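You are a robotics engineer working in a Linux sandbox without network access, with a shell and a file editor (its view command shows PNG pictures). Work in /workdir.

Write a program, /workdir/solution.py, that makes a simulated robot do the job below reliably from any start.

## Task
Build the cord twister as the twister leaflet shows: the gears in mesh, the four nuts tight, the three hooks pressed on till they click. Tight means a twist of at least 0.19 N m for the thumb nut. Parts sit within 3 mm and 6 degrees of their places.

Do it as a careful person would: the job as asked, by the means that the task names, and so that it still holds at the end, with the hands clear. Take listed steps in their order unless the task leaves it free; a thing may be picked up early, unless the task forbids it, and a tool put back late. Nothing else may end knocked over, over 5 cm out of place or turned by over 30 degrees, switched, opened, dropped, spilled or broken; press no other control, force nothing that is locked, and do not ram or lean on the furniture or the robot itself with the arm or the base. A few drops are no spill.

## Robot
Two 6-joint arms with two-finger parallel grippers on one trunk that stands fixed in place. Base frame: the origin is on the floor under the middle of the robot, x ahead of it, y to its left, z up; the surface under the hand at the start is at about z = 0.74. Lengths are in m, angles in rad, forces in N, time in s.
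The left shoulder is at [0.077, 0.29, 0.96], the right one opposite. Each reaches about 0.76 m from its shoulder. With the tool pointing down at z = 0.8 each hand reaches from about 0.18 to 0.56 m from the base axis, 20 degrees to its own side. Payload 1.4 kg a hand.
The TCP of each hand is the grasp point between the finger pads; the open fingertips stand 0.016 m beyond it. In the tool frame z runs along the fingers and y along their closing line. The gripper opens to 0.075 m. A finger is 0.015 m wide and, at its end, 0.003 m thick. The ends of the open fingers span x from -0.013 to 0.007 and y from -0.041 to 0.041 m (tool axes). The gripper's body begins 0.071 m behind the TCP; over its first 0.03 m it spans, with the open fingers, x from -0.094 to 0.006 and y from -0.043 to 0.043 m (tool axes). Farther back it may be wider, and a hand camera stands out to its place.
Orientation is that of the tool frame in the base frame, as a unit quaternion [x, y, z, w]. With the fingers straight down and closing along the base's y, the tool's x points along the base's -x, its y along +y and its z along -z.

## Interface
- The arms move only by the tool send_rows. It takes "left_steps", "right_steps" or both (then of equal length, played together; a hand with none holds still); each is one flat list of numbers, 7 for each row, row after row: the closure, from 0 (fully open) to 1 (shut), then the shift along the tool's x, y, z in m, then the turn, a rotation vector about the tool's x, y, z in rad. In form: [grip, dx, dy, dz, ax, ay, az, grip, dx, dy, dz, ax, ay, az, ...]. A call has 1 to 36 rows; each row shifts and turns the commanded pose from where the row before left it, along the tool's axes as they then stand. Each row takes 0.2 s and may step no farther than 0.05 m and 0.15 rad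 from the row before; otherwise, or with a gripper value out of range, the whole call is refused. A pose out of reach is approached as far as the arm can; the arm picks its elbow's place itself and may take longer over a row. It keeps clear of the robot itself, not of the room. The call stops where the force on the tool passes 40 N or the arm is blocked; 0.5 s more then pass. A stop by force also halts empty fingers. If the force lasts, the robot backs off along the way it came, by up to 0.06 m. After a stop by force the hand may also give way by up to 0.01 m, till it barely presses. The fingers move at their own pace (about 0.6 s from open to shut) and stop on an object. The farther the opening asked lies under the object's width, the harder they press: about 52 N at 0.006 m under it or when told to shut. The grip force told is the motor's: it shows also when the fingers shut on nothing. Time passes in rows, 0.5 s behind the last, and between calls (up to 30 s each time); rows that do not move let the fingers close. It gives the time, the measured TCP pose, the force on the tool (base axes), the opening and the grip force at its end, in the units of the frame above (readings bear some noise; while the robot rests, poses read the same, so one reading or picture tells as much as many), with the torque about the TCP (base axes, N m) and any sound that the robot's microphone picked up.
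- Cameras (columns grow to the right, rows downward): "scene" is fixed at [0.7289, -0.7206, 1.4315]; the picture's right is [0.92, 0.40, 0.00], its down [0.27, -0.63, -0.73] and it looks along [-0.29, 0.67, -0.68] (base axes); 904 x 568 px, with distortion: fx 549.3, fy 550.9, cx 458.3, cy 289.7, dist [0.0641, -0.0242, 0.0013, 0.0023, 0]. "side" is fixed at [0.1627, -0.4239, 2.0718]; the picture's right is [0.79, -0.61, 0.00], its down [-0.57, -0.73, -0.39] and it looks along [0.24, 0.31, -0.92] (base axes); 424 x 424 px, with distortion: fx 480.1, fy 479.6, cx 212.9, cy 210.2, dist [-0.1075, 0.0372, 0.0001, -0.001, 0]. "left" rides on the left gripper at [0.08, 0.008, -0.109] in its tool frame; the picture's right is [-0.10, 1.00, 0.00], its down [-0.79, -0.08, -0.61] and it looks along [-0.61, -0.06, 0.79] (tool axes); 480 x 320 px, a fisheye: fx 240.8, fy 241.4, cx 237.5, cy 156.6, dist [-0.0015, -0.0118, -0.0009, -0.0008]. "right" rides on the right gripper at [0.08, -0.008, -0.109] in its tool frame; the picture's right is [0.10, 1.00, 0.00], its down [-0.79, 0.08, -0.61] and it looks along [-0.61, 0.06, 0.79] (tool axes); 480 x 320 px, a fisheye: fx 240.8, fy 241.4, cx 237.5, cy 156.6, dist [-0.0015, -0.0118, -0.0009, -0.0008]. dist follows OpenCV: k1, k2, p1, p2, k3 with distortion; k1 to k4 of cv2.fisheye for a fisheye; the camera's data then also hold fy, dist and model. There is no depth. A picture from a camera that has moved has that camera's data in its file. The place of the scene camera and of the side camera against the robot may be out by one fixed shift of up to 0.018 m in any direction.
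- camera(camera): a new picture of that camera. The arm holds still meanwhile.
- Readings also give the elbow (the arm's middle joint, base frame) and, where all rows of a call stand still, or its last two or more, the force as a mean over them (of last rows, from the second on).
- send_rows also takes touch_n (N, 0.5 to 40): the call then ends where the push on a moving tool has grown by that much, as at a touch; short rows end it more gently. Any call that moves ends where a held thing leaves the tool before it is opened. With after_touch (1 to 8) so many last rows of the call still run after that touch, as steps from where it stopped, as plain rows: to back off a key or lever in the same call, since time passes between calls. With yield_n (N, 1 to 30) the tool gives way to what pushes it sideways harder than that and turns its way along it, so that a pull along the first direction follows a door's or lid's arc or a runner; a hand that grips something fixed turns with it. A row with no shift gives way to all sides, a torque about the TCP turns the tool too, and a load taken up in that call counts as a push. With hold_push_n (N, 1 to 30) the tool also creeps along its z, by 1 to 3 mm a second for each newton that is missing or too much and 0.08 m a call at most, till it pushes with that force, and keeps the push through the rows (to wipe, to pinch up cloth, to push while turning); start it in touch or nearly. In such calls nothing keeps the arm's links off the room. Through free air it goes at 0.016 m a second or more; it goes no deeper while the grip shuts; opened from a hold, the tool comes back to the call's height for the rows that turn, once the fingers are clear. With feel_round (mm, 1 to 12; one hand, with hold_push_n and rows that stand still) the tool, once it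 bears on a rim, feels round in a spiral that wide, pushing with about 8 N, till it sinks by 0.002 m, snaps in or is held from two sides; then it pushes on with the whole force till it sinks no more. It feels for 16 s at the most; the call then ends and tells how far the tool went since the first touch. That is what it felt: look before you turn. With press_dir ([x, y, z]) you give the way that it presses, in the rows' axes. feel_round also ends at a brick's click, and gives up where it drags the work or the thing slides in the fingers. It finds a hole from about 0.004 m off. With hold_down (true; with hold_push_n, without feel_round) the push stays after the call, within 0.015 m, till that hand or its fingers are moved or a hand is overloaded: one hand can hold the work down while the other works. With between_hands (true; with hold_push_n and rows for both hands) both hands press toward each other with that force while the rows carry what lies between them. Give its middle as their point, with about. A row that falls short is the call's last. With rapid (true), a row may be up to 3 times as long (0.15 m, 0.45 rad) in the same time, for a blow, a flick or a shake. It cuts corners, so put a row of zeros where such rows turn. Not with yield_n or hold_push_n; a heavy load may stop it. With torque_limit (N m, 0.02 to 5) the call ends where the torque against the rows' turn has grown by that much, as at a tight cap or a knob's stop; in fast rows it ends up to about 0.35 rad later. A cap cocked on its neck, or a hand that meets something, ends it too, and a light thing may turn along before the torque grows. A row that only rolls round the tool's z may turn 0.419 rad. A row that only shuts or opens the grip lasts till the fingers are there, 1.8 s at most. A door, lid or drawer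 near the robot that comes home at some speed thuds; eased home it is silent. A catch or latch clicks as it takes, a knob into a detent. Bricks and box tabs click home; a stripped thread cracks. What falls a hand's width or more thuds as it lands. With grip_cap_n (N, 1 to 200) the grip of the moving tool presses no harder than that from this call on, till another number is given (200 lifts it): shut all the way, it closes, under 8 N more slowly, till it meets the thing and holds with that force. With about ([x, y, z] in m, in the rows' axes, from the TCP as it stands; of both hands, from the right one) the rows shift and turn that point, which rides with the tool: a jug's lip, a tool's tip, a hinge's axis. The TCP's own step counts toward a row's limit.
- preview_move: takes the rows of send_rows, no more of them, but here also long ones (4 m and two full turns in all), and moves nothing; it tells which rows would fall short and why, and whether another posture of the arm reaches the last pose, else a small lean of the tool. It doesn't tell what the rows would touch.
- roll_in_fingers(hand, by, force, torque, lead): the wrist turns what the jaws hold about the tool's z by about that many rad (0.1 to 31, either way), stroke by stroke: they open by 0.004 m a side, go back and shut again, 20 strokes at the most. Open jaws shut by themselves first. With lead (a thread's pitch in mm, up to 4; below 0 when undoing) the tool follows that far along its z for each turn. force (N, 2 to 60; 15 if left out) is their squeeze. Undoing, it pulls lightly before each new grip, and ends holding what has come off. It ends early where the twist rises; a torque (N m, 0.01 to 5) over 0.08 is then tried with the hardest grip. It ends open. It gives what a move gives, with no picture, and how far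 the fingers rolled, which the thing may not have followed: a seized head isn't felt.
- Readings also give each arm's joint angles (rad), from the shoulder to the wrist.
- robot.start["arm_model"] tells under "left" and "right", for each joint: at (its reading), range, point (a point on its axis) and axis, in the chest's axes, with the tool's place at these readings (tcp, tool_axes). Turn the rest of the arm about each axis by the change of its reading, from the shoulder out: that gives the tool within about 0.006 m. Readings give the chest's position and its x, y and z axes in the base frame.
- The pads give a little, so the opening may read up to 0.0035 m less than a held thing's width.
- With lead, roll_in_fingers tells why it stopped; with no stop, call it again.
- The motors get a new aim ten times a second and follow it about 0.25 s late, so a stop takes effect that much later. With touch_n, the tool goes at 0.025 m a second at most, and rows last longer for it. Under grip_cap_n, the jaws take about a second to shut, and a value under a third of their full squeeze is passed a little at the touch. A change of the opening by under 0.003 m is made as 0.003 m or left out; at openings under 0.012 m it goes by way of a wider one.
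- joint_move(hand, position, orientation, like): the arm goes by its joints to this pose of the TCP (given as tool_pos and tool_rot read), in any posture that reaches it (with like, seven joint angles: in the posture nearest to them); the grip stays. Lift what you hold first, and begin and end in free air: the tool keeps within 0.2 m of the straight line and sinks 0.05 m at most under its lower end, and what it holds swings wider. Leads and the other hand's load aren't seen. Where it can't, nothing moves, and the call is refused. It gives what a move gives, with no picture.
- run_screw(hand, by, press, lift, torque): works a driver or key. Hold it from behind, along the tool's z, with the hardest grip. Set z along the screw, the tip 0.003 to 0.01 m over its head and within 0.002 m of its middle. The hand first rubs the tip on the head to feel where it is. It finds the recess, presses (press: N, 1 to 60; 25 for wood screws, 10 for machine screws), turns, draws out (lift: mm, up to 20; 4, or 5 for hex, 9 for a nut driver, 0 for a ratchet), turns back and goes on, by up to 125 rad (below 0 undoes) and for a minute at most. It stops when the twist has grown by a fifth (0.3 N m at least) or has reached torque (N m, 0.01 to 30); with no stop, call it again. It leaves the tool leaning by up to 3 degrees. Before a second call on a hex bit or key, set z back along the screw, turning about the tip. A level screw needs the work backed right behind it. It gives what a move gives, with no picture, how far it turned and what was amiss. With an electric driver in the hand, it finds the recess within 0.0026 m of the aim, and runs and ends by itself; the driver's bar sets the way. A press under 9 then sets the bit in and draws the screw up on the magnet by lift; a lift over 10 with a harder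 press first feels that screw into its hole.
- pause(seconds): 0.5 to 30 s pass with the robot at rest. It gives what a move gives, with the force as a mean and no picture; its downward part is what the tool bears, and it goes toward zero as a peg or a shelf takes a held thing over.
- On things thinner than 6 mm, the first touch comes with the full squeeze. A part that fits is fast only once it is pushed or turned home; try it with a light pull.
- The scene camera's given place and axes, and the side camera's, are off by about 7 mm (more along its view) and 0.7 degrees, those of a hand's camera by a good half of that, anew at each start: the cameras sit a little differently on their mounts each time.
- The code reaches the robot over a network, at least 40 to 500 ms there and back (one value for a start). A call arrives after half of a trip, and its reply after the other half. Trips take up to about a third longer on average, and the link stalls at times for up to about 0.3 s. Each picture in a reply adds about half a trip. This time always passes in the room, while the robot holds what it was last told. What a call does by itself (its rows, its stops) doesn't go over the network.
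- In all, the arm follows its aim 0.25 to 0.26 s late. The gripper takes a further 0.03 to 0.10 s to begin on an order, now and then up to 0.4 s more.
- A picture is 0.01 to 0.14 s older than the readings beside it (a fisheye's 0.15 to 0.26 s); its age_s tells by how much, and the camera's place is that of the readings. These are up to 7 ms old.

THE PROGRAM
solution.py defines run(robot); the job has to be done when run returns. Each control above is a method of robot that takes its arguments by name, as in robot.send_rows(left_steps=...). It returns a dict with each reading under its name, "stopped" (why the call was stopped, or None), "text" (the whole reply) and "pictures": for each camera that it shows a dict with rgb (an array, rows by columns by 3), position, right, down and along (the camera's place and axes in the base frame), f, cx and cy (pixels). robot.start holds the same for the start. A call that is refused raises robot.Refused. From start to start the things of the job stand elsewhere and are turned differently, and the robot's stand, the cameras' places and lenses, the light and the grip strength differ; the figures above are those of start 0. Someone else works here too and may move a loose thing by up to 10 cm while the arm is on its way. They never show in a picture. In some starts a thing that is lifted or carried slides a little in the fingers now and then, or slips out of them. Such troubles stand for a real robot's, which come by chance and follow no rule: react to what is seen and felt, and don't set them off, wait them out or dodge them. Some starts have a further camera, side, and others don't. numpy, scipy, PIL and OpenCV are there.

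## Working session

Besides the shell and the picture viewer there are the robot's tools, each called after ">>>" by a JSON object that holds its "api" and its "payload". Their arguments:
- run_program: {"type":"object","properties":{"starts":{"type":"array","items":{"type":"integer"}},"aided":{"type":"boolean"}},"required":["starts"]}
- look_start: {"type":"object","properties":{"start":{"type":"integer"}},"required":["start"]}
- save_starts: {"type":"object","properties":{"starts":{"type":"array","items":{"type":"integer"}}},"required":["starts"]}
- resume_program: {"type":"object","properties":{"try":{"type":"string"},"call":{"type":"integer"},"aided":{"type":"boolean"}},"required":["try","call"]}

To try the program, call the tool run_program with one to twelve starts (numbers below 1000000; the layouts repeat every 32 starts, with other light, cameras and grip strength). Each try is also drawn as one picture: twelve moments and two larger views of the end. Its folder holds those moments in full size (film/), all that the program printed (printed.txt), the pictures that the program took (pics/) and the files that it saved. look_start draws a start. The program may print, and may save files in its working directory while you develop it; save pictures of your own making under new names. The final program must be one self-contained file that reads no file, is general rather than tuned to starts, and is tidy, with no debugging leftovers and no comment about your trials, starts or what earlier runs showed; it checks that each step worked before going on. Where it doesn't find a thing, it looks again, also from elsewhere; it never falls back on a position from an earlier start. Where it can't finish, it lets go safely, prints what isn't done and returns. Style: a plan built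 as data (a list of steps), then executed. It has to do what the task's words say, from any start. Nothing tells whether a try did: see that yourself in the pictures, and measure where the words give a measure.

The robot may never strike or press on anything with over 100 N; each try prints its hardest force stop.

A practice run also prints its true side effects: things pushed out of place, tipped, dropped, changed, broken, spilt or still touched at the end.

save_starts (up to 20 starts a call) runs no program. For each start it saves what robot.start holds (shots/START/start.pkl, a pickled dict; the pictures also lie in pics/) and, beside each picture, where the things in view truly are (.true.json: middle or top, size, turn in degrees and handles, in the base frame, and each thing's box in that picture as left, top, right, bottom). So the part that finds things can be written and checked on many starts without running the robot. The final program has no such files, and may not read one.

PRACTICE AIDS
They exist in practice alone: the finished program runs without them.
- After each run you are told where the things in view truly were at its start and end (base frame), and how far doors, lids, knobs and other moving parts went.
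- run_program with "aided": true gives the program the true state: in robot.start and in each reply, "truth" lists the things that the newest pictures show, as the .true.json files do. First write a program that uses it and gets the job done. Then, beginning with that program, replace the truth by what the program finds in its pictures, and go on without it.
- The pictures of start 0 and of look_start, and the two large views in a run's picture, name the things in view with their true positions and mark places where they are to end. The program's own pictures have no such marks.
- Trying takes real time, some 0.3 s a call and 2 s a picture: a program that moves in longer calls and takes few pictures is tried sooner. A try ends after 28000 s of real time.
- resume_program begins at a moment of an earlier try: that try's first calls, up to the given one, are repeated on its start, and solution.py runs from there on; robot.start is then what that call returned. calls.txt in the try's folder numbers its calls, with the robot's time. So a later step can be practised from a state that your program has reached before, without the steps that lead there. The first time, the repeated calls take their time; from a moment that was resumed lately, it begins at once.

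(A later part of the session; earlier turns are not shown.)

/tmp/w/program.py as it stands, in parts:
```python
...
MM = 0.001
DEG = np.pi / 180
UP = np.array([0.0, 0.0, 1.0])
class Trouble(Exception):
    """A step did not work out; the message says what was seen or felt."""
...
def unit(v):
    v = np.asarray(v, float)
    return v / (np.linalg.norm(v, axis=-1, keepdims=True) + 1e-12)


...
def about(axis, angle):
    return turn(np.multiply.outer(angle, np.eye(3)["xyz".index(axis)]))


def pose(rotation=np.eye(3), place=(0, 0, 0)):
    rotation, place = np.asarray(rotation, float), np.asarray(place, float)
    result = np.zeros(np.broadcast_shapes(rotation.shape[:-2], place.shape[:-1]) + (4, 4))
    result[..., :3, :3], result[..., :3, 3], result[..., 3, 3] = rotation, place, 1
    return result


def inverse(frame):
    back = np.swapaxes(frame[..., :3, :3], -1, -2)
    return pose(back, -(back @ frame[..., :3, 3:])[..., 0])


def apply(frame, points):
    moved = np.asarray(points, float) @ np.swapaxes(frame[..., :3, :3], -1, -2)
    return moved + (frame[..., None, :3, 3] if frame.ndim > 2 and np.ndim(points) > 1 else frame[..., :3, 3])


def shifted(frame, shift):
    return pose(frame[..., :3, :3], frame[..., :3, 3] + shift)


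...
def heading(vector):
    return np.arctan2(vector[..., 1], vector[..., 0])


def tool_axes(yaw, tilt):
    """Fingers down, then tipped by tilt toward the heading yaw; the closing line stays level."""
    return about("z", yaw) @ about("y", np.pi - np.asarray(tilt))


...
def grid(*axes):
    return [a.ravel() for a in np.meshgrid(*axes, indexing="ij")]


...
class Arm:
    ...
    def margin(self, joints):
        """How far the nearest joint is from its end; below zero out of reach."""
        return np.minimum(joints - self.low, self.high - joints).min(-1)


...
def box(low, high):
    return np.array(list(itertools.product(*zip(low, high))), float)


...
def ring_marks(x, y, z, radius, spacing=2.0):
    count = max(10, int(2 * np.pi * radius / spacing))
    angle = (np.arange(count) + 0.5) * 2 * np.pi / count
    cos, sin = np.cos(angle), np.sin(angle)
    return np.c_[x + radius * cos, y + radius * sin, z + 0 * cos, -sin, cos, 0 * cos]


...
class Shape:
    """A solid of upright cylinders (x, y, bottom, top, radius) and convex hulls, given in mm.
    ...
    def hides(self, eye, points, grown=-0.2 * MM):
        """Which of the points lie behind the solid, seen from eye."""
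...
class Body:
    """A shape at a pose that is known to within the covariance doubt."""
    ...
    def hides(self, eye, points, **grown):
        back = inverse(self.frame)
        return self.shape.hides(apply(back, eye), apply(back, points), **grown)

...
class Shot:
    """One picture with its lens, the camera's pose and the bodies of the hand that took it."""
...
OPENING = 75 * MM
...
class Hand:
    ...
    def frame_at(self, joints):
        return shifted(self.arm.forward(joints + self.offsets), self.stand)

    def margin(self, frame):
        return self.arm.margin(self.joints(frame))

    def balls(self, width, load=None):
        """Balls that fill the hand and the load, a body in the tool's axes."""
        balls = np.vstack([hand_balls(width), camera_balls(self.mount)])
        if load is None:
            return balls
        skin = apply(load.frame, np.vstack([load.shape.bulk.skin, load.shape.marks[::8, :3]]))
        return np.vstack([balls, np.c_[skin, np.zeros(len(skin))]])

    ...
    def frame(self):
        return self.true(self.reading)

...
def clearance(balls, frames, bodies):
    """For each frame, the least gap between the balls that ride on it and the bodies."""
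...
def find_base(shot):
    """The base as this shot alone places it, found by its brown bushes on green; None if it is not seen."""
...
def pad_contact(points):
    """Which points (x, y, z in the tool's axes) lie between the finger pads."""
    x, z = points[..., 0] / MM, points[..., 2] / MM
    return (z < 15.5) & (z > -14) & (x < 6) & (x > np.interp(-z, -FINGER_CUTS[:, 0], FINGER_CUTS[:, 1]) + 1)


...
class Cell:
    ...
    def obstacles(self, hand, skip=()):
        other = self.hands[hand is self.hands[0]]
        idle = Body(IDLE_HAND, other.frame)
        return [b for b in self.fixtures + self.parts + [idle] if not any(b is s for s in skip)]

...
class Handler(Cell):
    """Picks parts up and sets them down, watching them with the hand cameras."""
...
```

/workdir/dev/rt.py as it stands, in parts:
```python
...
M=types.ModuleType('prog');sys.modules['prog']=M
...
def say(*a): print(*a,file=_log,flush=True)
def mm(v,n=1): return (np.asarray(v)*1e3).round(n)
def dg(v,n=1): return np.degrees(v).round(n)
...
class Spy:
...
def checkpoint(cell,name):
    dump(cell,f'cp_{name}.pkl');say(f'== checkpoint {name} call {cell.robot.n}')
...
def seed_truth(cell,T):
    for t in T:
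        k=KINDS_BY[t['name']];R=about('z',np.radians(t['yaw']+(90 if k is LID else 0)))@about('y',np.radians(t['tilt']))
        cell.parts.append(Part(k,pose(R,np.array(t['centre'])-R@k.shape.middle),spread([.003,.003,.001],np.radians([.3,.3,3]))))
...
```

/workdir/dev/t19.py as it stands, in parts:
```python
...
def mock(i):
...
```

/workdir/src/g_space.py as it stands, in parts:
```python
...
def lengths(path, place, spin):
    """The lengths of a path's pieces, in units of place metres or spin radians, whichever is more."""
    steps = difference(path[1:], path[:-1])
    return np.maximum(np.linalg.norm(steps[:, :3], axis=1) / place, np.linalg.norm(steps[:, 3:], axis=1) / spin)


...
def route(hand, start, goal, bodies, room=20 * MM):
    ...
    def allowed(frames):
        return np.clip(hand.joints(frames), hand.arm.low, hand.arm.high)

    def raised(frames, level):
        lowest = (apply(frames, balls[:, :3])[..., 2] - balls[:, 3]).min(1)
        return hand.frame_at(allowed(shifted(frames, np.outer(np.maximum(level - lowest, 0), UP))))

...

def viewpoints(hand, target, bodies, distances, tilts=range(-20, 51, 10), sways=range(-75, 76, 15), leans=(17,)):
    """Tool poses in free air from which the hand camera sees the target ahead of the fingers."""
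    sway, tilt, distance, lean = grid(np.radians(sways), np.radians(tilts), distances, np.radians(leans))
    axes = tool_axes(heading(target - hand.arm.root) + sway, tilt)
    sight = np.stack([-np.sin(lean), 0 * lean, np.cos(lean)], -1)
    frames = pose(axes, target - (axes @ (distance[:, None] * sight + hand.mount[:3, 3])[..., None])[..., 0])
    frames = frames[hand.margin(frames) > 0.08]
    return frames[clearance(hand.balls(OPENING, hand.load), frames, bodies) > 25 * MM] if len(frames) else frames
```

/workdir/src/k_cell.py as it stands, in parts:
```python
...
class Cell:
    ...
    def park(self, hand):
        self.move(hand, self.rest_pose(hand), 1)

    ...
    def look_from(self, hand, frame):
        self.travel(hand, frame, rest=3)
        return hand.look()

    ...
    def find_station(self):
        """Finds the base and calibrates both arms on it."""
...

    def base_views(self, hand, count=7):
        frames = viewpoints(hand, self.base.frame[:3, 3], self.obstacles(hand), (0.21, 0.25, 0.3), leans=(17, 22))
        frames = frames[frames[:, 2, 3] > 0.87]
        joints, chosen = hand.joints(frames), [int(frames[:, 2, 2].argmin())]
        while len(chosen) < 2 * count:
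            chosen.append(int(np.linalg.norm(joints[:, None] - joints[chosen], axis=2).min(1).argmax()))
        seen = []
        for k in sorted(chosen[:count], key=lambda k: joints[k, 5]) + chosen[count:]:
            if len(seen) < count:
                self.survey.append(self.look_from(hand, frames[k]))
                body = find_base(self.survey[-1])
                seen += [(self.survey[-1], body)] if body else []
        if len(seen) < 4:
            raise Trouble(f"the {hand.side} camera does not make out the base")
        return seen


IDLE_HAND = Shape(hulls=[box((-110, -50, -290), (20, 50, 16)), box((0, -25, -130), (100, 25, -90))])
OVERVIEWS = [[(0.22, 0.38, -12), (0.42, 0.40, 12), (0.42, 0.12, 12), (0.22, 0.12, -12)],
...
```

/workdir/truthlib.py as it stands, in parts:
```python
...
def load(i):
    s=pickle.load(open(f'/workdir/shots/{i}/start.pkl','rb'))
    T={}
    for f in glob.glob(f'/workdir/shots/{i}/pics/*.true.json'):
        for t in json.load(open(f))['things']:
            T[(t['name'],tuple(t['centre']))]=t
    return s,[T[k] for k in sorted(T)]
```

```bash
cd /workdir && cat dev/rt.py dev/x1.py dev/off.py dev/t19.py dev/t20.py dev/t22.py truthlib.py mont.py solution.py
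```

```text
# dev runtime: exec'd by the dev solution.py
import glob,sys,pickle,os,time,types,traceback
sys.path[:0]=['/workdir']
_src=''.join(open(f).read() for f in sorted(glob.glob('/workdir/src/*.py')))
open('program.py','w').write(_src)
M=types.ModuleType('prog');sys.modules['prog']=M
exec(compile(_src,os.path.abspath('program.py'),'exec'),M.__dict__)
globals().update({k:v for k,v in M.__dict__.items() if not k.startswith('__')})
np.set_printoptions(precision=4,suppress=True,linewidth=200)
_log=open('log.txt','a')
def say(*a): print(*a,file=_log,flush=True)
def mm(v,n=1): return (np.asarray(v)*1e3).round(n)
def dg(v,n=1): return np.degrees(v).round(n)
def pdiff(a,b): d=difference(a,b);return f'{mm(d[:3])}mm {dg(d[3:])}deg'
class Spy:
    def __init__(s,robot,calls=0):
        s.r=robot;s.start=robot.start;s.Refused=robot.Refused;s.n=calls;s.truth={};s.last_truth=robot.start.get('truth');s.verbose=True
    def __getstate__(s): return {'n':s.n}
    def __getattr__(s,name):
        if name.startswith('__') or name=='r': raise AttributeError(name)
        def call(**kw):
            r=getattr(s.r,name)(**kw);s.n+=1
            if r.get('truth') is not None: s.last_truth=r['truth']
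            if name=='camera': say(f'#{s.n} camera',kw['camera'])
            else:
                h='left' if 'left_steps' in kw or kw.get('hand')=='left' else 'right'
                o={k:(np.round(v,3).tolist() if not isinstance(v,(str,bool)) else v) for k,v in kw.items() if not k.endswith('_steps')}
                extra=[l for l in r['text'].split('\n') if not l.startswith(('left_','right_','time','chest','truth')) and l.strip() and 'joints allow' not in l]
                say(f"#{s.n} t={r['time']:.1f} {name[:9]} {h[0]} {len(kw.get(h+'_steps',[]))//7} {o or ''} p={mm(r[h+'_tool_pos'])} F={r[h+'_contact_force']} T={r[h+'_ft_torque']} w={r[h+'_grip_width']*1e3:.1f} g={r[h+'_gripper_force']}",' | '.join(extra)[:400])
            return r
        return call
def _shot_get(s):
    d=dict(s.__dict__);[d.pop(k,None) for k in('image','slant','grain')];return d
def _shot_set(s,d):
    s.__dict__.update(d);s.prepare()
M.Shot.__getstate__=_shot_get;M.Shot.__setstate__=_shot_set
class _P(pickle.Pickler):
    def persistent_id(s,o):
        if isinstance(o,Spy): return 'robot'
        if isinstance(o,(M.Shape,getattr(M,'Kind',M.Shape))):
            for k,v in M.__dict__.items():
                if v is o: return k
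def dump(o,f): _P(open(f,'wb')).dump(o)
def undump(f,robot=None):
    class U(pickle.Unpickler):
        def persistent_load(s,k): return robot if k=='robot' else M.__dict__[k]
    return U(open(f,'rb')).load()
def checkpoint(cell,name):
    dump(cell,f'cp_{name}.pkl');say(f'== checkpoint {name} call {cell.robot.n}')
def draw(shot,bodies,z=3,others=(),centre=None,half=60,gamma=1):
    im=cv2.resize(shot.rgb[:,:,::-1],None,fx=z,fy=z,interpolation=cv2.INTER_CUBIC)
    if gamma!=1: im=(255*(im/255.)**gamma).astype(np.uint8)
    for k,b in enumerate(bodies):
        for u in shot.outline(b,others)[1]: cv2.circle(im,tuple(int(round(x)) for x in (u+.5)*z-.5),1,[(255,0,255),(0,255,255),(255,255,0)][k%3],-1)
    if centre is not None:
        u=shot.pixels(centre) if len(centre)==3 else np.array(centre,float)
        im=cv2.getRectSubPix(im,(int(2*half*z),int(2*half*z)),tuple(np.clip(np.round(u*z),0,np.array(im.shape[1::-1])-1)))
    return im
from mont import mont
KINDS_BY={'drive gear':DRIVE,'small gear':PINION,'spacer':SLEEVE,'thumb nut':THUMB_NUT,'strand hook':STRAND_HOOK,'gear cover':LID}
_track=M.track;TRACKS=[]
def _tr(body,shot,others=(),*a,**k):
    b,sc,sh=_track(body,shot,others,*a,**k)
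    if VERBOSE[0]:
        name=[k for k,v in M.__dict__.items() if v is body.shape];name=name[0] if name else '?'
        n=len(TRACKS);TRACKS.append(0)
        say(f'    track{n} {name} sc {sc:.2f} sh {sh:.2f} moved {pdiff(b.frame,body.frame)} sd {mm(np.sqrt(np.diag(b.doubt))[:3])} at {mm(b.frame[:3,3])}')
        if VERBOSE[0]>1:
            os.makedirs('ov',exist_ok=True);half=min(200,int(max(body.shape.radius*1.3,.03)*240/np.linalg.norm(b.middle-shot.eye)))
            z=max(2,int(round(150/half)));im=draw(shot,[b],z,others,centre=b.middle,half=half,gamma=.75)
            cv2.imwrite(f'ov/{n:03d}.jpg',im)
    return b,sc,sh
VERBOSE=[0];M.track=_tr
def seed_truth(cell,T):
    for t in T:
        k=KINDS_BY[t['name']];R=about('z',np.radians(t['yaw']+(90 if k is LID else 0)))@about('y',np.radians(t['tilt']))
        cell.parts.append(Part(k,pose(R,np.array(t['centre'])-R@k.shape.middle),spread([.003,.003,.001],np.radians([.3,.3,3]))))
def seat_frame(cell,x,y,z): return cell.base.frame@pose(place=np.array([x,y,z])*MM)
def klog(hand):
    q=hand.arm.joints(hand.reading);dq=hand.arm.joints(hand.command)-q
    _,J=jacobian(lambda s:difference(hand.arm.forward(q+s),hand.arm.forward(q)),np.zeros(6))
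    tau=J.T@np.r_[hand.force,hand.reply[hand.side+'_ft_torque']]
    print(*dq,*tau,file=open('k.txt','a'))
def descend(hand,seat,heights,tag=''):
    for h in heights:
        tgt=shifted(seat,h*MM*UP);d=tgt[2,3]-hand.aim[2,3]
        hand.go([shifted(hand.aim,d*UP)],rest=2,stride=.004)
        say('   ',tag,'h',h,'at',pdiff(hand.frame,seat))
def truth(cell,name,near):
    cell.robot.camera(camera='scene')
    T=[t for t in cell.robot.last_truth if t['name']==name] if isinstance(cell.robot.last_truth,list) else [t for t in cell.robot.last_truth['things'] if t['name']==name]
    t=min(T,key=lambda t:np.linalg.norm(np.array(t['centre'])-near));say('      TRUE',t['centre'],t['yaw'],t['tilt'])
def put(cell,k,g,mouth,hs):
    G=seat_frame(cell,*g)
    p=min((p for p in cell.parts if p.kind is k and not p.fitted),key=lambda p:np.linalg.norm(p.middle-G[:3,3])+(k is THUMB_NUT)*(1-p.frame[2,2]))
    m=plan_move(cell.hands,p,[(G,0)],[],lambda h:cell.obstacles(h,[p]));hand=m.hand
    say('=====',k.name,hand.side,m.cost,'width',m.width,'tilt',dg(np.arctan2(-m.pick[2,0],-m.pick[2,2])))
    cell.pick(p,m)
    tool=carried(m.put,m.put@hand.load.frame,m.goal,k.teeth*p.meshes)
    cell.travel(hand,shifted(tool,(mouth+12)*MM*UP),rest=3)
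    seat=cell.line_up(hand,m.goal,tool,(mouth+8)*MM)
    descend(hand,seat,hs)
    cell.inspect(hand)
    return p,m,hand,seat,G
def search(sh,s,c,rots,doubt,keep=6):
    out=[]
    for R in rots:
        b=Body(sh,pose(R,c-R@sh.middle),doubt);F=s.slide(b);_,px,n,_=s.outline(Body(sh,F))
        if len(px)>8: out.append((s.agreement(px,n).mean(),b,F))
    out.sort(key=lambda o:-o[0]);res=[]
    for _,b,F in out[:keep]:
        f=fit(b,[s],start=F);res.append((s.match(f)[0],f))
    return max(res,key=lambda r:r[0]) if res else (0,None)
def touch(cell,hand,point,tilt):
    A=tool_axes(heading(point-hand.arm.root),tilt);tips=np.array([(x,0,z) for z,a,b,_ in FINGER_CUTS for x in(a,b)])*MM@A.T
    low=tips[tips[:,2].argmin()];T=pose(A,point-low)
    if hand.margin(T)<.02: say('no reach');return
    hand.gap=0.004;cell.travel(hand,shifted(T,.02*UP));hand.go([shifted(T,.008*UP)],rest=1);o=[]
    for h in range(6,-11,-2):
        hand.go([shifted(T,h*MM*UP)],rest=2);o.append(f'{h}:{(hand.frame[2,3]-T[2,3])*1e3:.1f}({hand.force[2]:.0f})')
    say('TOUCH',hand.side,dg(tilt),mm(point),' '.join(o));hand.go([shifted(T,.02*UP)])
KJ=np.array([200,550,200,12,12,12.])
def yield_step(hand,point,force):
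    q=hand.joints(hand.frame);local=apply(inverse(hand.frame),point)
    _,J=jacobian(lambda s:apply(hand.frame_at(q+s),local),np.zeros(6))
    return -(J.T@force)/KJ
import os;os.makedirs('/tmp/w',exist_ok=True);os.chdir('/tmp/w')
exec(open('/workdir/dev/rt.py').read())
def upright_crop(s,c,half,n=200,gamma=.75):
    w=unit(c-s.eye);r=unit(np.cross(w,UP));d=np.cross(w,r)
    xs=np.linspace(-half,half,n);Y,X=np.meshgrid(xs,xs,indexing='ij')
    im=s.sample(s.pixels(c+X[...,None]*r+Y[...,None]*d),s.rgb,cv2.INTER_CUBIC)[:,:,::-1].copy()
    im=(255*(im/255.)**gamma).astype(np.uint8)
    cv2.putText(im,'%d'%np.degrees(np.arcsin(-w[2])),(2,12),0,.4,(0,255,255));return im
import time;t0=time.time()
exec(open('/workdir/dev/off.py').read());print('import',time.time()-t0)
import truthlib
print([(k.name,len(k.grasps)) for k in KINDS_BY.values()])
def mock(i):
    st,T=truthlib.load(i);cell=Cell(type('r',(),{'start':st}))
    cv=np.array([t for t in T if t['name']=='gear cover'][0]['centre'])
    cell.set_base(Body(BASE,pose(place=[cv[0]-.035,cv[1]+.224,PLATE_LEVEL])))
    for h in cell.hands: h.command=h.reading=cell.rest_pose(h)
    for t in T:
        k=KINDS_BY[t['name']];R=about('z',np.radians(t['yaw']+(90 if k is LID else 0)))@about('y',np.radians(t['tilt']))
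        F=pose(R,np.array(t['centre'])-R@k.shape.middle)
        if t['tilt']>3: F=shifted(F,UP*(max(t['foot_top_z'][0],.74)-apply(F,k.shape.skin)[:,2].min()))
        cell.parts.append(Part(k,F,spread(.001,.01)))
    return cell
def goals(cell):
    B=cell.base.frame;at=lambda x,y,z:B@pose(place=np.array([x,y,z])*MM)
    G=[(DRIVE,at(0,0,12.2-34),[0])]+[(PINION,at(x,y,.5),[0]) for x,y in BUSHES[1:]]+[(SLEEVE,at(x,y,0),[0,.012]) for x,y in STUDS]+[(LID,at(0,0,35.5),[0])]
    return G+[(THUMB_NUT,at(x,y,52),[0]) for x,y in STUDS]+[(STRAND_HOOK,at(x,y,41),[0]) for x,y in BUSHES[1:]]
def tilt(T): return int(round(np.degrees(np.arctan2(-T[2,0],-T[2,2]))))
if __name__=='__main__':
  for i in map(int,sys.argv[1:]):
    cell=mock(i);o=[];t0=time.time()
    for k,G,drops in goals(cell):
        p=min((p for p in cell.parts if p.kind is k and not p.fitted),key=lambda p:np.linalg.norm(p.middle-G[:3,3]))
        obs=lambda h:cell.obstacles(h,[p]);gs=[(shifted(G,UP*d),d*30) for d in drops]
        m=plan_move(cell.hands,p,gs,[],obs)
        if m is None or m.cost>4:
            b=cell.base.frame[:3,3];m=plan_move(cell.hands,p,gs,[np.array([b[0]-.16,.4 if b[1]>.1 else .2 if b[1]>.05 else .25,.748]),np.array([b[0]-.16,b[1]-.26,.748])],obs)
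        o.append(k.name[:2]+(':NONE' if m is None else f':{m.hand.side[0]}{tilt(m.pick)}>{tilt(m.put)}{"" if m.final else "*"}({m.cost:.1f})'))
        p.frame=G;p.fitted=True
        if k is THUMB_NUT: p.frame=shifted(G,-.0125*UP)
    print(i,round(time.time()-t0),' '.join(o),flush=True)
exec(open('/workdir/dev/off.py').read())
import truthlib
def load(i):
    f=sorted(glob.glob(f'/workdir/runs/02[1-9]_start{i}/cp_cal.pkl'))
    return undump(f[-1]) if f else undump(f'/workdir/runs/007_start{i}/shots.pkl')[0]
if __name__=='__main__':
  ims=[]
  for i in map(int,sys.argv[1:]):
    cell=load(i);t0=time.time()
    xs,ys=np.arange(.82,.15,-.0015),np.arange(.62,-.5,-.0015)
    X,Y=np.meshgrid(xs,ys,indexing='ij');P=np.stack([X,Y,0*X+.755],-1)
    best=np.zeros(X.shape);out=np.zeros(X.shape+(3,),np.uint8);cnt=np.zeros(X.shape)
    for s in cell.survey:
        C=P[::4,::4];v=s.shows(C.reshape(-1,3),[cell.base,cell.fixtures[5]]).reshape(C.shape[:2])
        v=cv2.resize(np.uint8(v),X.shape[::-1],interpolation=0)
        r=P-s.eye;d=np.linalg.norm(r,axis=2);q=v*(-r[...,2]/d)**2/d
        im=s.sample(s.pixels(P),s.rgb);out[q>best]=im[q>best];best=np.maximum(best,q);cnt+=q>1
    print(time.time()-t0,[ (t['name'][:8],int(cnt[int((.82-t['centre'][0])/.0015),int((.62-t['centre'][1])/.0015)])) for t in truthlib.load(i)[1]])
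    ims.append(out[...,::-1])
  mont(ims,2,'/workdir/v/a.png')
exec(open('/workdir/dev/t19.py').read().split("if __name__")[0])
for i in (5,9,10,24,27,26,30):
    cell=mock(i);cell.parts=[];B=cell.base.frame;o=[]
    G=goals(cell);G=[g for g in G if g[0] is not THUMB_NUT][:9]+[(THUMB_NUT,B@pose(place=np.array([x,y,46])*MM),[0]) for x,y in STUDS]+[(STRAND_HOOK,B@pose(place=np.array([x,y,43.5])*MM),[0]) for x,y in BUSHES[1:]]
    for k,g,_ in G:
        S=Stances(cell.hands,k,spins(g),k.grasps,k.widths);idx=np.argsort(S.cost+k.flaws[S.grasp])[:1500];S.check(idx,lambda h:cell.obstacles(h))
        c=np.where(S.checked,S.cost+k.flaws[S.grasp],np.inf);j=c.argmin() if len(c) else 0
        o.append(k.name[:2]+(':NONE' if not len(c) or np.isinf(c[j]) else f':{"lr"[S.hand[j]]}{tilt(S.tools[j])}({c[j]:.1f})'))
        if k is THUMB_NUT and len(c):
            ok=np.isfinite(c);o[-1]+='w%d'%(10*max([ (ok&(S.grasp==gr)&(S.hand==h)).sum() for gr in set(S.grasp[ok]) for h in(0,1)]+[0]))
        p=Part(k,shifted(g,-.0065*UP*(k is THUMB_NUT)),None);cell.parts.append(p)
    print(i,B[:2,3].round(2),' '.join(o),flush=True)
import json,glob,pickle,numpy as np
def load(i):
    s=pickle.load(open(f'/workdir/shots/{i}/start.pkl','rb'))
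    T={}
    for f in glob.glob(f'/workdir/shots/{i}/pics/*.true.json'):
        for t in json.load(open(f))['things']:
            T[(t['name'],tuple(t['centre']))]=t
    return s,[T[k] for k in sorted(T)]
import sys,cv2,numpy as np
def mont(ims,cols,out,scale=1):
    ims=[cv2.resize(i,None,fx=scale,fy=scale,interpolation=cv2.INTER_CUBIC if scale>1 else cv2.INTER_AREA) for i in ims]
    h=max(i.shape[0] for i in ims);w=max(i.shape[1] for i in ims)
    rows=(len(ims)+cols-1)//cols
    M=np.zeros((rows*h,cols*w,3),np.uint8)
    for k,i in enumerate(ims): M[k//cols*h:k//cols*h+i.shape[0],k%cols*w:k%cols*w+i.shape[1]]=i
    cv2.imwrite(out,M)
if __name__=='__main__':
    ims=[]
    for f in sys.argv[3:]:
        i=cv2.imread(f); cv2.putText(i,f.split('/')[-1][:-4],(3,14),0,.5,(0,255,255),1); ims.append(i)
    mont(ims,int(sys.argv[1]),'/workdir/v/m.png',float(sys.argv[2]))
exec(open('/workdir/dev/rt.py').read())
def run(robot):
    robot=Spy(robot);cell=Handler(robot)
    cell.find_station()
    for h in cell.hands: cell.park(h)
    cell.scene=Shot(robot.camera(camera='scene')['pictures']['scene'])
    checkpoint(cell,'cal');print(mm(cell.base.frame[:3,3]),dg(heading(cell.base.frame[:3,0])))
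```

View /workdir/start0/pics/000_scene.png

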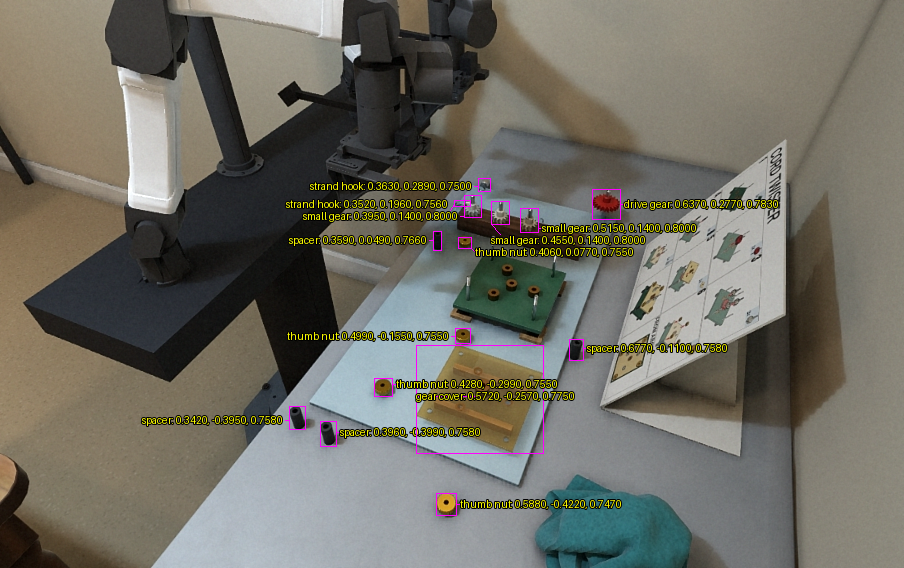

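```bash
cd /workdir && cat > dev/t23.py <<'E'
import sys;sys.path.insert(0,'/workdir')
import truthlib,numpy as np
for i in range(32):
    st,T=truthlib.load(i)
    cv=np.array([t for t in T if t['name']=='gear cover'][0]['centre']);b=cv[:2]+[-.035,.224]
    o=[]
    for t in T:
        c=np.array(t['centre']);d=min(np.hypot(c[0]-.06,c[1]-s*.3) for s in(1,-1))
        n=t['name'].split()[-1][:2] if t['name']!='drive gear' else 'DR'
        if t['name'] in('small gear','gear cover') and t['tilt']<5: continue
        odd=(t['tilt']>8 and n!='ho') or d>.62
        if odd: o.append(f"{n}({(c[0]-b[0])*1e3:.0f},{(c[1]-b[1])*1e3:.0f},t{t['tilt']:.0f},d{d*100:.0f})")
    print(i,len(T),'side' if 'side' in st['pictures'] else '',b.round(2),' '.join(o))
E
python3 dev/t23.py; python3 -c "
import truthlib
for t in truthlib.load(0)[1][:3]: print(t)"
```

```text
0 16 side [ 0.54 -0.03] sp(140,-77,t0,d65)
1 16 side [0.59 0.07] sp(91,-122,t0,d66) ho(106,175,t90,d64) nu(122,-38,t0,d70)
2 16 side [0.54 0.17] nu(-26,-335,t56,d47)
3 16 side [0.59 0.12] sp(-221,21,t90,d35) nu(-147,-335,t12,d39) nu(88,-129,t0,d68) nu(108,-43,t0,d67)
4 16 side [0.59 0.12] ho(175,251,t90,d71)
5 16 side [0.44 0.12] nu(-208,15,t54,d24)
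6 16 side [0.54 0.12] nu(-229,-209,t180,d32) nu(-209,-140,t57,d39) nu(-209,-52,t51,d36)
7 16 side [0.49 0.12] DR(94,105,t54,d53)
8 16 side [0.54 0.12] sp(-67,-345,t90,d42) nu(-211,-48,t44,d35)
9 16 side [ 0.54 -0.03] 
10 16 side [0.54 0.02] sp(138,-147,t0,d64)
11 16 side [0.59 0.12] DR(122,266,t0,d65) nu(120,-111,t0,d71)
12 16 side [0.49 0.02] nu(-209,-296,t56,d22) nu(141,-205,t90,d58)
13 16 side [0.54 0.12] nu(124,-209,t0,d64)
14 16 side [0.54 0.07] ho(154,226,t90,d63) nu(-209,-226,t62,d30)
15 16 side [0.59 0.12] ho(123,177,t90,d65) ho(137,53,t88,d68) nu(20,-117,t0,d62)
16 16 side [0.49 0.17] nu(-135,-335,t12,d32)
17 16 side [0.54 0.02] sp(110,-98,t0,d63) ho(167,205,t90,d65)
18 16 side [0.49 0.02] DR(88,224,t54,d52) nu(-25,-334,t53,d40)
19 16 side [0.59 0.12] DR(133,282,t0,d67) sp(-226,-136,t90,d41) ho(124,24,t90,d67)
20 16 side [0.54 0.07] 
21 16 side [0.59 0.12] sp(-220,-220,t90,d36) sp(-220,37,t90,d34) ho(116,239,t90,d65) nu(-214,-10,t90,d37) nu(127,3,t0,d68)
22 16 side [0.49 0.02] 
23 16 side [0.49 0.12] DR(149,147,t106,d58)
24 16 side [0.59 0.07] ho(125,213,t90,d65) ho(130,37,t88,d69) nu(-214,-143,t90,d38) nu(26,-335,t45,d55)
25 16 side [0.54 0.07] sp(117,39,t0,d62) ho(196,262,t90,d67) nu(-210,-150,t13,d34)
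26 16 side [0.64 0.12] 
27 16 side [0.59 0.02] sp(149,-64,t90,d72) ho(115,184,t90,d65) ho(127,46,t54,d70) nu(-211,-65,t12,d40) nu(127,-230,t0,d66)
28 16 side [0.59 0.12] sp(98,-109,t0,d69) ho(98,-54,t90,d67) ho(107,264,t90,d64) ho(115,312,t90,d65)
29 16 side [0.49 0.07] DR(7,322,t43,d44) sp(-4,-350,t90,d42)
30 16 side [0.64 0.07] sp(119,-51,t0,d75) nu(-214,-27,t90,d45)
31 16 side [0.54 0.07] sp(-221,-131,t90,d35) sp(114,-71,t0,d66)
{'name': 'drive gear', 'centre': [0.637, 0.277, 0.783], 'size': [0.054, 0.054, 0.07], 'yaw': -48.0, 'tilt': 0, 'foot_top_z': [0.748, 0.818]}
{'name': 'gear cover', 'centre': [0.572, -0.257, 0.775], 'size': [0.144, 0.144, 0.023], 'yaw': -90.0, 'tilt': 0, 'foot_top_z': [0.764, 0.787], 'box': [58, 175, 117, 222]}
{'name': 'small gear', 'centre': [0.395, 0.14, 0.8], 'size': [0.034, 0.034, 0.052], 'yaw': -90.0, 'tilt': 0, 'foot_top_z': [0.774, 0.826], 'box': [235, 103, 258, 130]}
```

```bash
cd /workdir && python3 dev/t20.py 3 24 && ls runs | tail -20
```

```text
1.6015174388885498 [('drive ge', 1), ('gear cov', 4), ('small ge', 0), ('small ge', 0), ('small ge', 0), ('spacer', 11), ('spacer', 4), ('spacer', 1), ('spacer', 1), ('strand h', 2), ('strand h', 20), ('strand h', 2), ('thumb nu', 0), ('thumb nu', 2), ('thumb nu', 8), ('thumb nu', 1)]
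1.364835262298584 [('drive ge', 2), ('gear cov', 3), ('small ge', 0), ('small ge', 0), ('small ge', 0), ('spacer', 7), ('spacer', 8), ('spacer', 5), ('spacer', 3), ('strand h', 4), ('strand h', 0), ('strand h', 2), ('thumb nu', 2), ('thumb nu', 3), ('thumb nu', 1), ('thumb nu', 2)]
009_start5
010_start5
011_start5
012_start5
013_start5
014_start5
015_start5
016_start5
017_start5
018_start5
019_start5
020_start5
021_start1
021_start19
021_start24
021_start26
021_start27
021_start28
021_start3
021_start30
```

View /workdir/v/a.png

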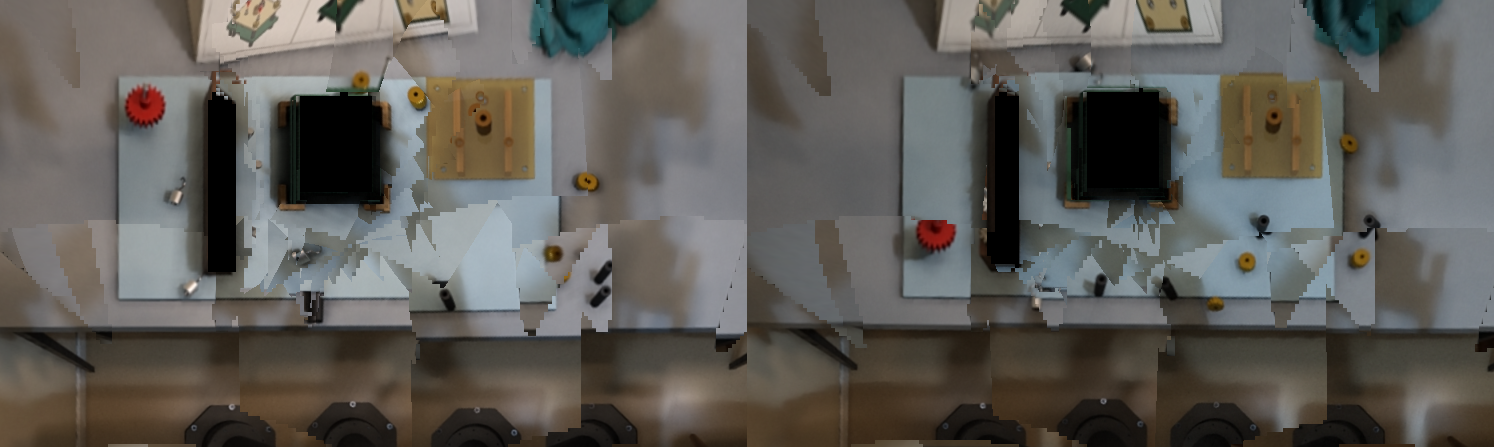

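```bash
cd /workdir && cat > dev/t24.py <<'E'
exec(open('/workdir/dev/t19.py').read().split("if __name__")[0])
st,_=truthlib.load(0);print(np.degrees(st['arm_model']['left']['range']).round().tolist())
for i in (0,1,3,4,10,11,13,14,15,17,19,21,24,25,27,28,30,31):
    cell=mock(i);o=[]
    cell.fixtures=cell.fixtures[:-1]
    for p in cell.parts:
        d=min(np.hypot(*(p.middle-h.arm.root)[:2]) for h in cell.hands)
        if d<.63 or p.kind in(LID,PINION,DRIVE): continue
        c=apply(p.frame,[0,0,{THUMB_NUT:.010,STRAND_HOOK:.0085,SLEEVE:.024 if p.frame[2,2]>.9 else .0177}[p.kind]]);w={THUMB_NUT:.025,STRAND_HOOK:.02,SLEEVE:.017}[p.kind]
        best=[]
        for h in cell.hands:
            s,t,r=grid(np.radians(np.arange(-60,61,5)),np.radians(np.arange(10,85,2.5)),np.radians(np.arange(-180,180,5)))
            A=tool_axes(heading(c-h.arm.root)+s,t)@about('z',r);T=pose(A,c-A@[0,0,.012]+.002*UP)
            ok=h.margin(T)>.01;T,s,t,r=T[ok],s[ok],t[ok],r[ok]
            if not len(T): continue
            B=h.balls(w+.008);B=B[B[:,2]<-.005];b=np.arcsin(abs(T[:,2,1]));tm=t.min()
            for ch in np.array_split(np.argsort(b),1+len(b)//300):
                g=clearance(B,T[ch],cell.obstacles(h,[p]))>.003
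                if g.any(): j=ch[g][0];best.append((round(dg(b[j])),h.side[0],round(dg(t[j])),round(dg(r[j])),round(dg(s[j])),round(dg(tm))));break
        o.append(f'{p.kind.name[-4:]} d{d*100:.0f} z{c[2]*1e3:.0f} {min(best) if best else None}')
    print(i,' | '.join(o),flush=True)
E
python3 dev/t24.py
```

```text
import 0.6717925071716309
[('drive gear', 983), ('small gear', 268), ('spacer', 2016), ('thumb nut', 864), ('hook', 1152), ('cover', 161)]
[[-148.0, 173.0], [-88.0, 118.0], [0.0, 0.0], [2.0, 175.0], [-88.0, 88.0], [2.0, 178.0], [-118.0, 118.0]]
0 acer d65 z764 (0, 'r', 38, 0, -10, 22)
1 acer d66 z772 (0, 'r', 45, 0, -15, 28) | hook d64 z753 None |  nut d70 z758 None
3  nut d68 z758 (10, 'r', 45, -15, 5, 32) |  nut d67 z758 None
4 hook d71 z748 (25, 'l', 58, 30, -25, 42)
10 acer d64 z764 (0, 'r', 35, 0, 0, 20)
11  nut d71 z758 (34, 'r', 52, -45, 20, 42)
13  nut d64 z758 (3, 'r', 35, 5, 10, 20)
14 hook d63 z748 (0, 'l', 45, 0, -40, 22)
15 hook d65 z753 (18, 'l', 38, -30, 5, 25) | hook d68 z749 None
17 hook d65 z748 (0, 'l', 38, 0, -10, 20)
19 hook d67 z752 None
21 hook d65 z752 (0, 'l', 48, 0, 5, 25) |  nut d68 z758 None
24 hook d65 z753 (0, 'l', 52, 0, -15, 25) | hook d69 z749 None
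25 hook d67 z748 (0, 'l', 48, 0, -15, 32)
27 acer d72 z748 None | hook d65 z753 (23, 'l', 38, -40, 5, 28) | hook d70 z752 None |  nut d66 z758 (6, 'r', 40, 10, 5, 28)
28 acer d69 z772 (0, 'l', 52, 0, 25, 35) | hook d67 z753 None | hook d64 z753 (0, 'l', 48, 0, -15, 22) | hook d65 z752 (0, 'l', 45, 0, -25, 25)
30 acer d75 z772 None
31 acer d66 z772 (0, 'r', 50, 0, 20, 28)
```

```bash
cd /workdir && cat > dev/t25.py <<'E'
exec(open('/workdir/dev/t19.py').read().split("if __name__")[0])
def surface(shape,step=.0009):
    P=[]
    for x,y,lo,hi,r in shape.cylinders:
        for z in np.linspace(lo,hi,2+int((hi-lo)/step)): P.append(ring_marks(x,y,z,r,step)[:,:3])
        for z in(lo,hi):
            for q in np.arange(r-step,0,-step): P.append(ring_marks(x,y,z,q,step)[:,:3])
    return np.vstack(P)
def span(L):
    m=pad_contact(L);return np.where(m,L[...,1],1).min(-1),np.where(m,L[...,1],-1).max(-1),m
for i in map(int,sys.argv[1:]):
    cell=mock(i);o=[]
    cell.fixtures=cell.fixtures[:-1]
    for p in cell.parts:
        d=min(np.hypot(*(p.middle-h.arm.root)[:2]) for h in cell.hands)
        if d<.64 or p.kind in(LID,PINION,DRIVE): continue
        if p.kind is STRAND_HOOK:
            ms=[]
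        c=apply(p.frame,[0,0,{THUMB_NUT:.010,STRAND_HOOK:.0085,SLEEVE:.024 if p.frame[2,2]>.9 else .0177}[p.kind]])
        P=apply(p.frame,surface(p.shape)).astype(np.float32)
        best=[]
        for h in cell.hands:
            s,t,r=grid(np.radians(np.arange(-40,41,8)),np.radians(np.arange(20,70,3)),np.radians(np.arange(-140,141,10)))
            A=tool_axes(heading(c-h.arm.root)+s,t)@about('z',r);T=pose(A,c-A@[0,0,.013]);m=h.margin(T)
            ok=(m>.01)&(abs(A[:,2,1])<.75);A,s,t,r=A[ok],s[ok],t[ok],r[ok]
            if not len(A): continue
            for dz in(.010,.013,.016):
              for dx in(-.004,0,.004):
                T=pose(A,c-A@[dx,0,dz]);w={THUMB_NUT:.025,STRAND_HOOK:.019,SLEEVE:.017}[p.kind]
                g=clearance(h.balls(w+.005),T,cell.obstacles(h,[p]));k=np.flatnonzero((g>.0005)&(h.margin(T)>.01))
                for ch in np.array_split(k,1+len(k)//100):
                    if not len(ch): continue
                    L=apply(inverse(T[ch]),P).astype(np.float32);lo,hi,m=span(L);e=0
                    for sh in((.002,0,0),(-.002,0,0),(0,0,.002)):
                        a,b,_=span(L+np.float32(sh));e=np.maximum(e,((hi-lo)-(b-a))/.004)
                    for ax in'xz':
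                        for sg in(1,-1):
                            cc=apply(inverse(T[ch]),c)[:,None]
                            a,b,_=span(((L-cc)@about(ax,sg*.1).T+cc).astype(np.float32));e=np.maximum(e,((hi-lo)-(b-a))/(hi-lo)/.1)
                    e=np.where(hi-lo>.012,e,9)
                    j=(e-20*np.minimum(g[ch],.004)).argmin();J=ch[j]
                    best.append((round(dg(np.arctan(e[j]))),h.side[0],'t',round(dg(t[J])),'r',round(dg(r[J])),'s',round(dg(s[J])),'b',round(dg(np.arcsin(abs(A[J,2,1])))),'dz',dz,'w',round((hi-lo)[j]*1e3),'g',round(g[J]*1e3,1)))
        o.append(f'{p.kind.name[-4:]} d{d*100:.0f} z{c[2]*1e3:.0f} '+(' '.join(map(str,min(best))) if best else 'None'))
    print(i,' | '.join(o),flush=True)
E
(python3 dev/t25.py 1 3 4 11 15 19 > /tmp/a.txt & python3 dev/t25.py 21 24 27 28 30 > /tmp/b.txt; wait); tail -qn+3 /tmp/a.txt /tmp/b.txt
```

```text
1 acer d66 z772 0 r t 41 r 0 s -8 b 0 dz 0.013 w 16 g 10.6 |  nut d70 z758 None
3  nut d68 z758 0 l t 53 r 0 s 24 b 0 dz 0.01 w 25 g 1.0 |  nut d67 z758 4 l t 44 r -30 s -8 b 20 dz 0.013 w 26 g 1.0
4 hook d71 z748 21 l t 56 r 30 s -8 b 24 dz 0.016 w 21 g 1.2
11  nut d71 z758 3 r t 56 r 20 s -8 b 16 dz 0.013 w 26 g 0.5
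15 hook d65 z753 4 l t 41 r 0 s -16 b 0 dz 0.016 w 18 g 0.9 | hook d68 z749 21 l t 47 r 20 s -8 b 14 dz 0.013 w 19 g 0.7
19 hook d67 z752 None
21 hook d65 z752 3 l t 50 r -10 s -32 b 8 dz 0.01 w 24 g 0.9 |  nut d68 z758 0 l t 53 r 0 s -32 b 0 dz 0.01 w 25 g 1.0
24 hook d65 z753 0 l t 41 r 0 s -16 b 0 dz 0.016 w 17 g 1.6 | hook d69 z749 None
27 acer d72 z748 None | hook d65 z753 10 l t 47 r -20 s -8 b 14 dz 0.016 w 18 g 0.6 | hook d70 z752 None |  nut d66 z758 0 r t 41 r 0 s -8 b 0 dz 0.01 w 25 g 1.5
28 acer d69 z772 0 l t 53 r 0 s 24 b 0 dz 0.01 w 16 g 4.4 | hook d67 z753 None | hook d65 z752 0 l t 35 r -70 s 0 b 33 dz 0.013 w 17 g 1.9
30 acer d75 z772 None
```

```bash
cd /workdir
python3 - <<'E'
import re
s=open('/workdir/src/g_space.py').read()
s=s[:s.index('def viewpoints')]+'''def viewpoints(hand, target, distances, rolls=(-80, -40, 0, 40, 80), sides=(0,)):
    """Reachable tool poses that put the target in the camera's view, with the lines of sight and their lengths."""
    sway, tilt, roll, lean, side, distance = grid(*map(np.radians, (range(-60, 61, 15), range(-20, 61, 10), rolls,
                                                                   (12, 20), sides)), distances)
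    axes = tool_axes(heading(target - hand.arm.root) + sway, tilt) @ about("z", roll)
    sights = (axes @ unit(np.c_[-np.tan(lean), np.tan(side), np.ones(len(lean))])[..., None])[..., 0]
    frames = pose(axes, target - distance[:, None] * sights - axes @ hand.mount[:3, 3])
    reached = hand.margin(frames) > 0.08
    return frames[reached], sights[reached], distance[reached]


def view_costs(sights, distances, elevation):
    return distances / 0.07 + abs(np.arcsin(-sights[:, 2]) - elevation) / (14 * DEG)


def lowest_point(balls, frames):
    return (frames[:, 2, 3:] + frames[:, 2, :3] @ balls[:, :3].T - balls[:, 3]).min(1)
'''
s=s.replace('''        lowest = (apply(frames, balls[:, :3])[..., 2] - balls[:, 3]).min(1)
        return hand.frame_at(allowed(shifted(frames, np.outer(np.maximum(level - lowest, 0), UP))))''','''        lift = np.maximum(level - lowest_point(balls, frames), 0)
        return hand.frame_at(allowed(shifted(frames, np.outer(lift, UP))))''')
open('/workdir/src/g_space.py','w').write(s)
s=open('/workdir/src/k_cell.py').read()
a=s.index('    def base_views');b=s.index('IDLE_HAND = ')
s=s[:a]+'''    def base_views(self, hand, count=8):
        """Sightings of the base from postures that differ as much as they can."""
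        frames, sights, distances = viewpoints(hand, self.base.frame[:3, 3], np.arange(0.21, 0.46, 0.04))
        balls = hand.balls(OPENING)
        cost = np.where(lowest_point(balls, frames) > SAFE_LEVEL + 0.01, view_costs(sights, distances, 60 * DEG), np.inf)
        frames = frames[np.argsort(cost)[:max(60, np.sum(cost < cost.min() + 1.6))]]
        frames = frames[clearance(balls, frames, self.obstacles(hand)) > 35 * MM]
        joints, chosen = hand.joints(frames), [0]
        while len(chosen) < min(2 * count, len(frames)):
            apart = np.linalg.norm((joints[:, None] - joints[chosen]) * [2, 1, 1, 1, 1, 0.5], axis=2)
            chosen.append(int(apart.min(1).argmax()))
        seen = []
        for k in sorted(chosen[:count], key=lambda k: joints[k, 5]) + chosen[count:]:
            if len(seen) < count:
                self.survey.append(self.look_from(hand, frames[k]))
                body = find_base(self.survey[-1])
                seen += [(self.survey[-1], body)] if body else []
        if len(seen) < 4:
            raise Trouble(f"the {hand.side} camera does not make out the base")
        return seen

    def look_at(self, target, distance, elevation=55, hands=None, unlike=(), skip=(), level=0.0):
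        """A picture of the target from a clear viewpoint, at about the distance and elevation asked for.

        unlike are earlier shots whose line of sight is to be avoided. The hand stays above the level.
        """
        options = []
        probes = target + box(*np.array([(-10, -10, -2), (10, 10, 6)]) * MM)
        for hand in hands or self.hands:
            frames, sights, distances = viewpoints(hand, target, distance + np.arange(0, 0.3, 0.03), sides=(-20, 0, 20))
            balls, bodies = hand.balls(OPENING, hand.load), self.obstacles(hand)
            cost = view_costs(sights, distances, elevation * DEG) + 0.15 * abs(hand.joints(frames) - hand.joints(hand.aim)).sum(1)
            for shot in unlike:
                cost += 3 * np.clip(1 - np.arccos(np.clip(sights @ unit(target - shot.eye), -1, 1)) / (40 * DEG), 0, 1)
            order = np.argsort(np.where(lowest_point(balls, frames) > level, cost, np.inf))[:600]
            screens = [b for b in bodies if not any(b is s for s in skip) and b.distance(target[None], 0.1)[0] < 0.1]
            free = (k for piece in np.array_split(order, 10) if len(piece)
                    for k in piece[clearance(balls, frames[piece], bodies) > 18 * MM])
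            for k in itertools.islice(free, 60):
                hidden = np.any([b.hides(target - distances[k] * sights[k], probes) for b in screens], 0)
                options.append((cost[k] + 6 * np.mean(hidden), hand, frames[k]))
                if not np.any(hidden):
                    break
        if not options:
            raise Trouble("no camera can be brought to look there")
        _, hand, frame = min(options, key=lambda option: option[0])
        return self.look_from(hand, frame)

    def sweep(self, places):
        """Pictures from above of places (x, y in mm) on the bench, given in the base's axes."""
        targets = apply(self.base.frame, np.c_[places, np.full(len(places), -30)] * MM)
        return [self.look_at(target, 0.24, 75, level=SAFE_LEVEL) for target in targets]


SAFE_LEVEL = 0.855
SWEEP = [(-170, 300), (100, 300), (140, 170), (140, 50), (-170, 80), (-170, -80), (140, -50), (140, -170), (20, -330),
         (-170, -320)]
'''+s[b:]
open('/workdir/src/k_cell.py','w').write(s)
E
cat > solution.py <<'E'
exec(open('/workdir/dev/rt.py').read())
BLOB=Shape([(0,0,-10,32,22)]);BIG=Shape([(0,0,-45,45,42)]);M.BLOB=BLOB;M.BIG=BIG
def run(robot):
    import truthlib
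    robot=Spy(robot);cell=Handler(robot);t0=time.time()
    cell.find_station()
    say('offs',[dg(h.offsets) for h in cell.hands],[mm(h.stand) for h in cell.hands])
    cell.survey+=cell.sweep(SWEEP);t1=time.time()
    T=truthlib.load(int(os.getcwd().split('start')[-1])%32)[1]
    loose=[t for t in T if t['name'] not in('gear cover','small gear')]
    seed_truth(cell,[t for t in T if t not in loose])
    rng=np.random.default_rng(0)
    marks=[Body(BIG if t['name']=='drive gear' else BLOB,pose(place=t['centre'])) for t in loose]
    cell.parts+=marks;cell.close=[]
    for t,b in sorted(zip(loose,marks),key=lambda e:e[0]['centre'][1]):
        c=np.array(t['centre'])+rng.normal(0,.003,3);s=[]
        for k in range(2):
            try: s.append(cell.look_at(c,.16,unlike=s,skip=[b]))
            except Trouble as e: say('TROUBLE',e)
        cell.close.append((t,s))
    for h in cell.hands: cell.park(h)
    cell.scene=Shot(robot.camera(camera='scene')['pictures']['scene'])
    checkpoint(cell,'cal');print(mm(cell.base.frame[:3,3]),dg(heading(cell.base.frame[:3,0])),[mm(h.stand) for h in cell.hands],round(t1-t0),round(time.time()-t1))
E
cat > dev/t26.py <<'E'
exec(open('/workdir/dev/t19.py').read().split("if __name__")[0])
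for i in (5,26,27,9):
    cell=mock(i);cell.parts=[];o=[]
    def lf(hand,frame):
        eye=(frame@hand.mount)[:3,3];r=tg[0]-eye;o.append(f'{hand.side[0]}{np.linalg.norm(r)*100:.0f}/{dg(np.arcsin(-unit(r)[2]),0):.0f}')
    cell.look_from=lf;t0=time.time()
    for p in SWEEP:
        tg=[apply(cell.base.frame,np.r_[p,-30]*MM)];cell.sweep([p])
    print(i,' '.join(o),round(time.time()-t0,1))
    for h in cell.hands:
        F,s,d=viewpoints(h,cell.base.frame[:3,3],np.arange(.21,.46,.04));c=np.where(lowest_point(h.balls(OPENING),F)>.865,view_costs(s,d,60*DEG),np.inf);k=np.argsort(c)[:max(60,np.sum(c<c.min()+1.6))]
        print('  ',len(k),d[k].min().round(2),d[k].max().round(2),dg(np.arcsin(-s[k,2])).min(),dg(np.ptp(h.joints(F[k]),axis=0),0))
E
python3 dev/t26.py | tail -12
```

```text
5 l24/75 l24/75 l24/75 l24/75 l24/75 l24/75 l24/71 r24/71 r24/75 r24/75 0.8
   661 0.25 0.33 38.0 [ 63.  74. 105.  75.  80. 226.]
   235 0.25 0.33 38.0 [ 46.  51.  94.  75.  76. 225.]
26 l24/75 l27/64 l27/55 l27/55 l24/75 l24/75 l27/55 r27/55 r24/71 r24/75 0.7
   131 0.25 0.33 38.0 [ 39.  44.  84.  66.  70. 226.]
   60 0.25 0.37 28.0 [ 28.  33.  53.  53.  58. 223.]
27 l24/75 l27/65 l27/64 l27/55 l24/75 r24/75 r27/55 r27/64 r24/75 r24/75 0.8
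   151 0.25 0.33 38.0 [ 43.  47.  85.  70.  74. 225.]
   117 0.25 0.33 38.0 [ 38.  43.  81.  67.  70. 225.]
9 l24/75 l24/71 l24/64 l27/64 l24/75 r24/75 r24/64 r27/71 r24/75 r24/75 0.8
   191 0.25 0.33 38.0 [ 44.  48.  90.  73.  76. 225.]
   292 0.25 0.33 38.0 [ 47.  56.  98.  75.  76. 226.]
```

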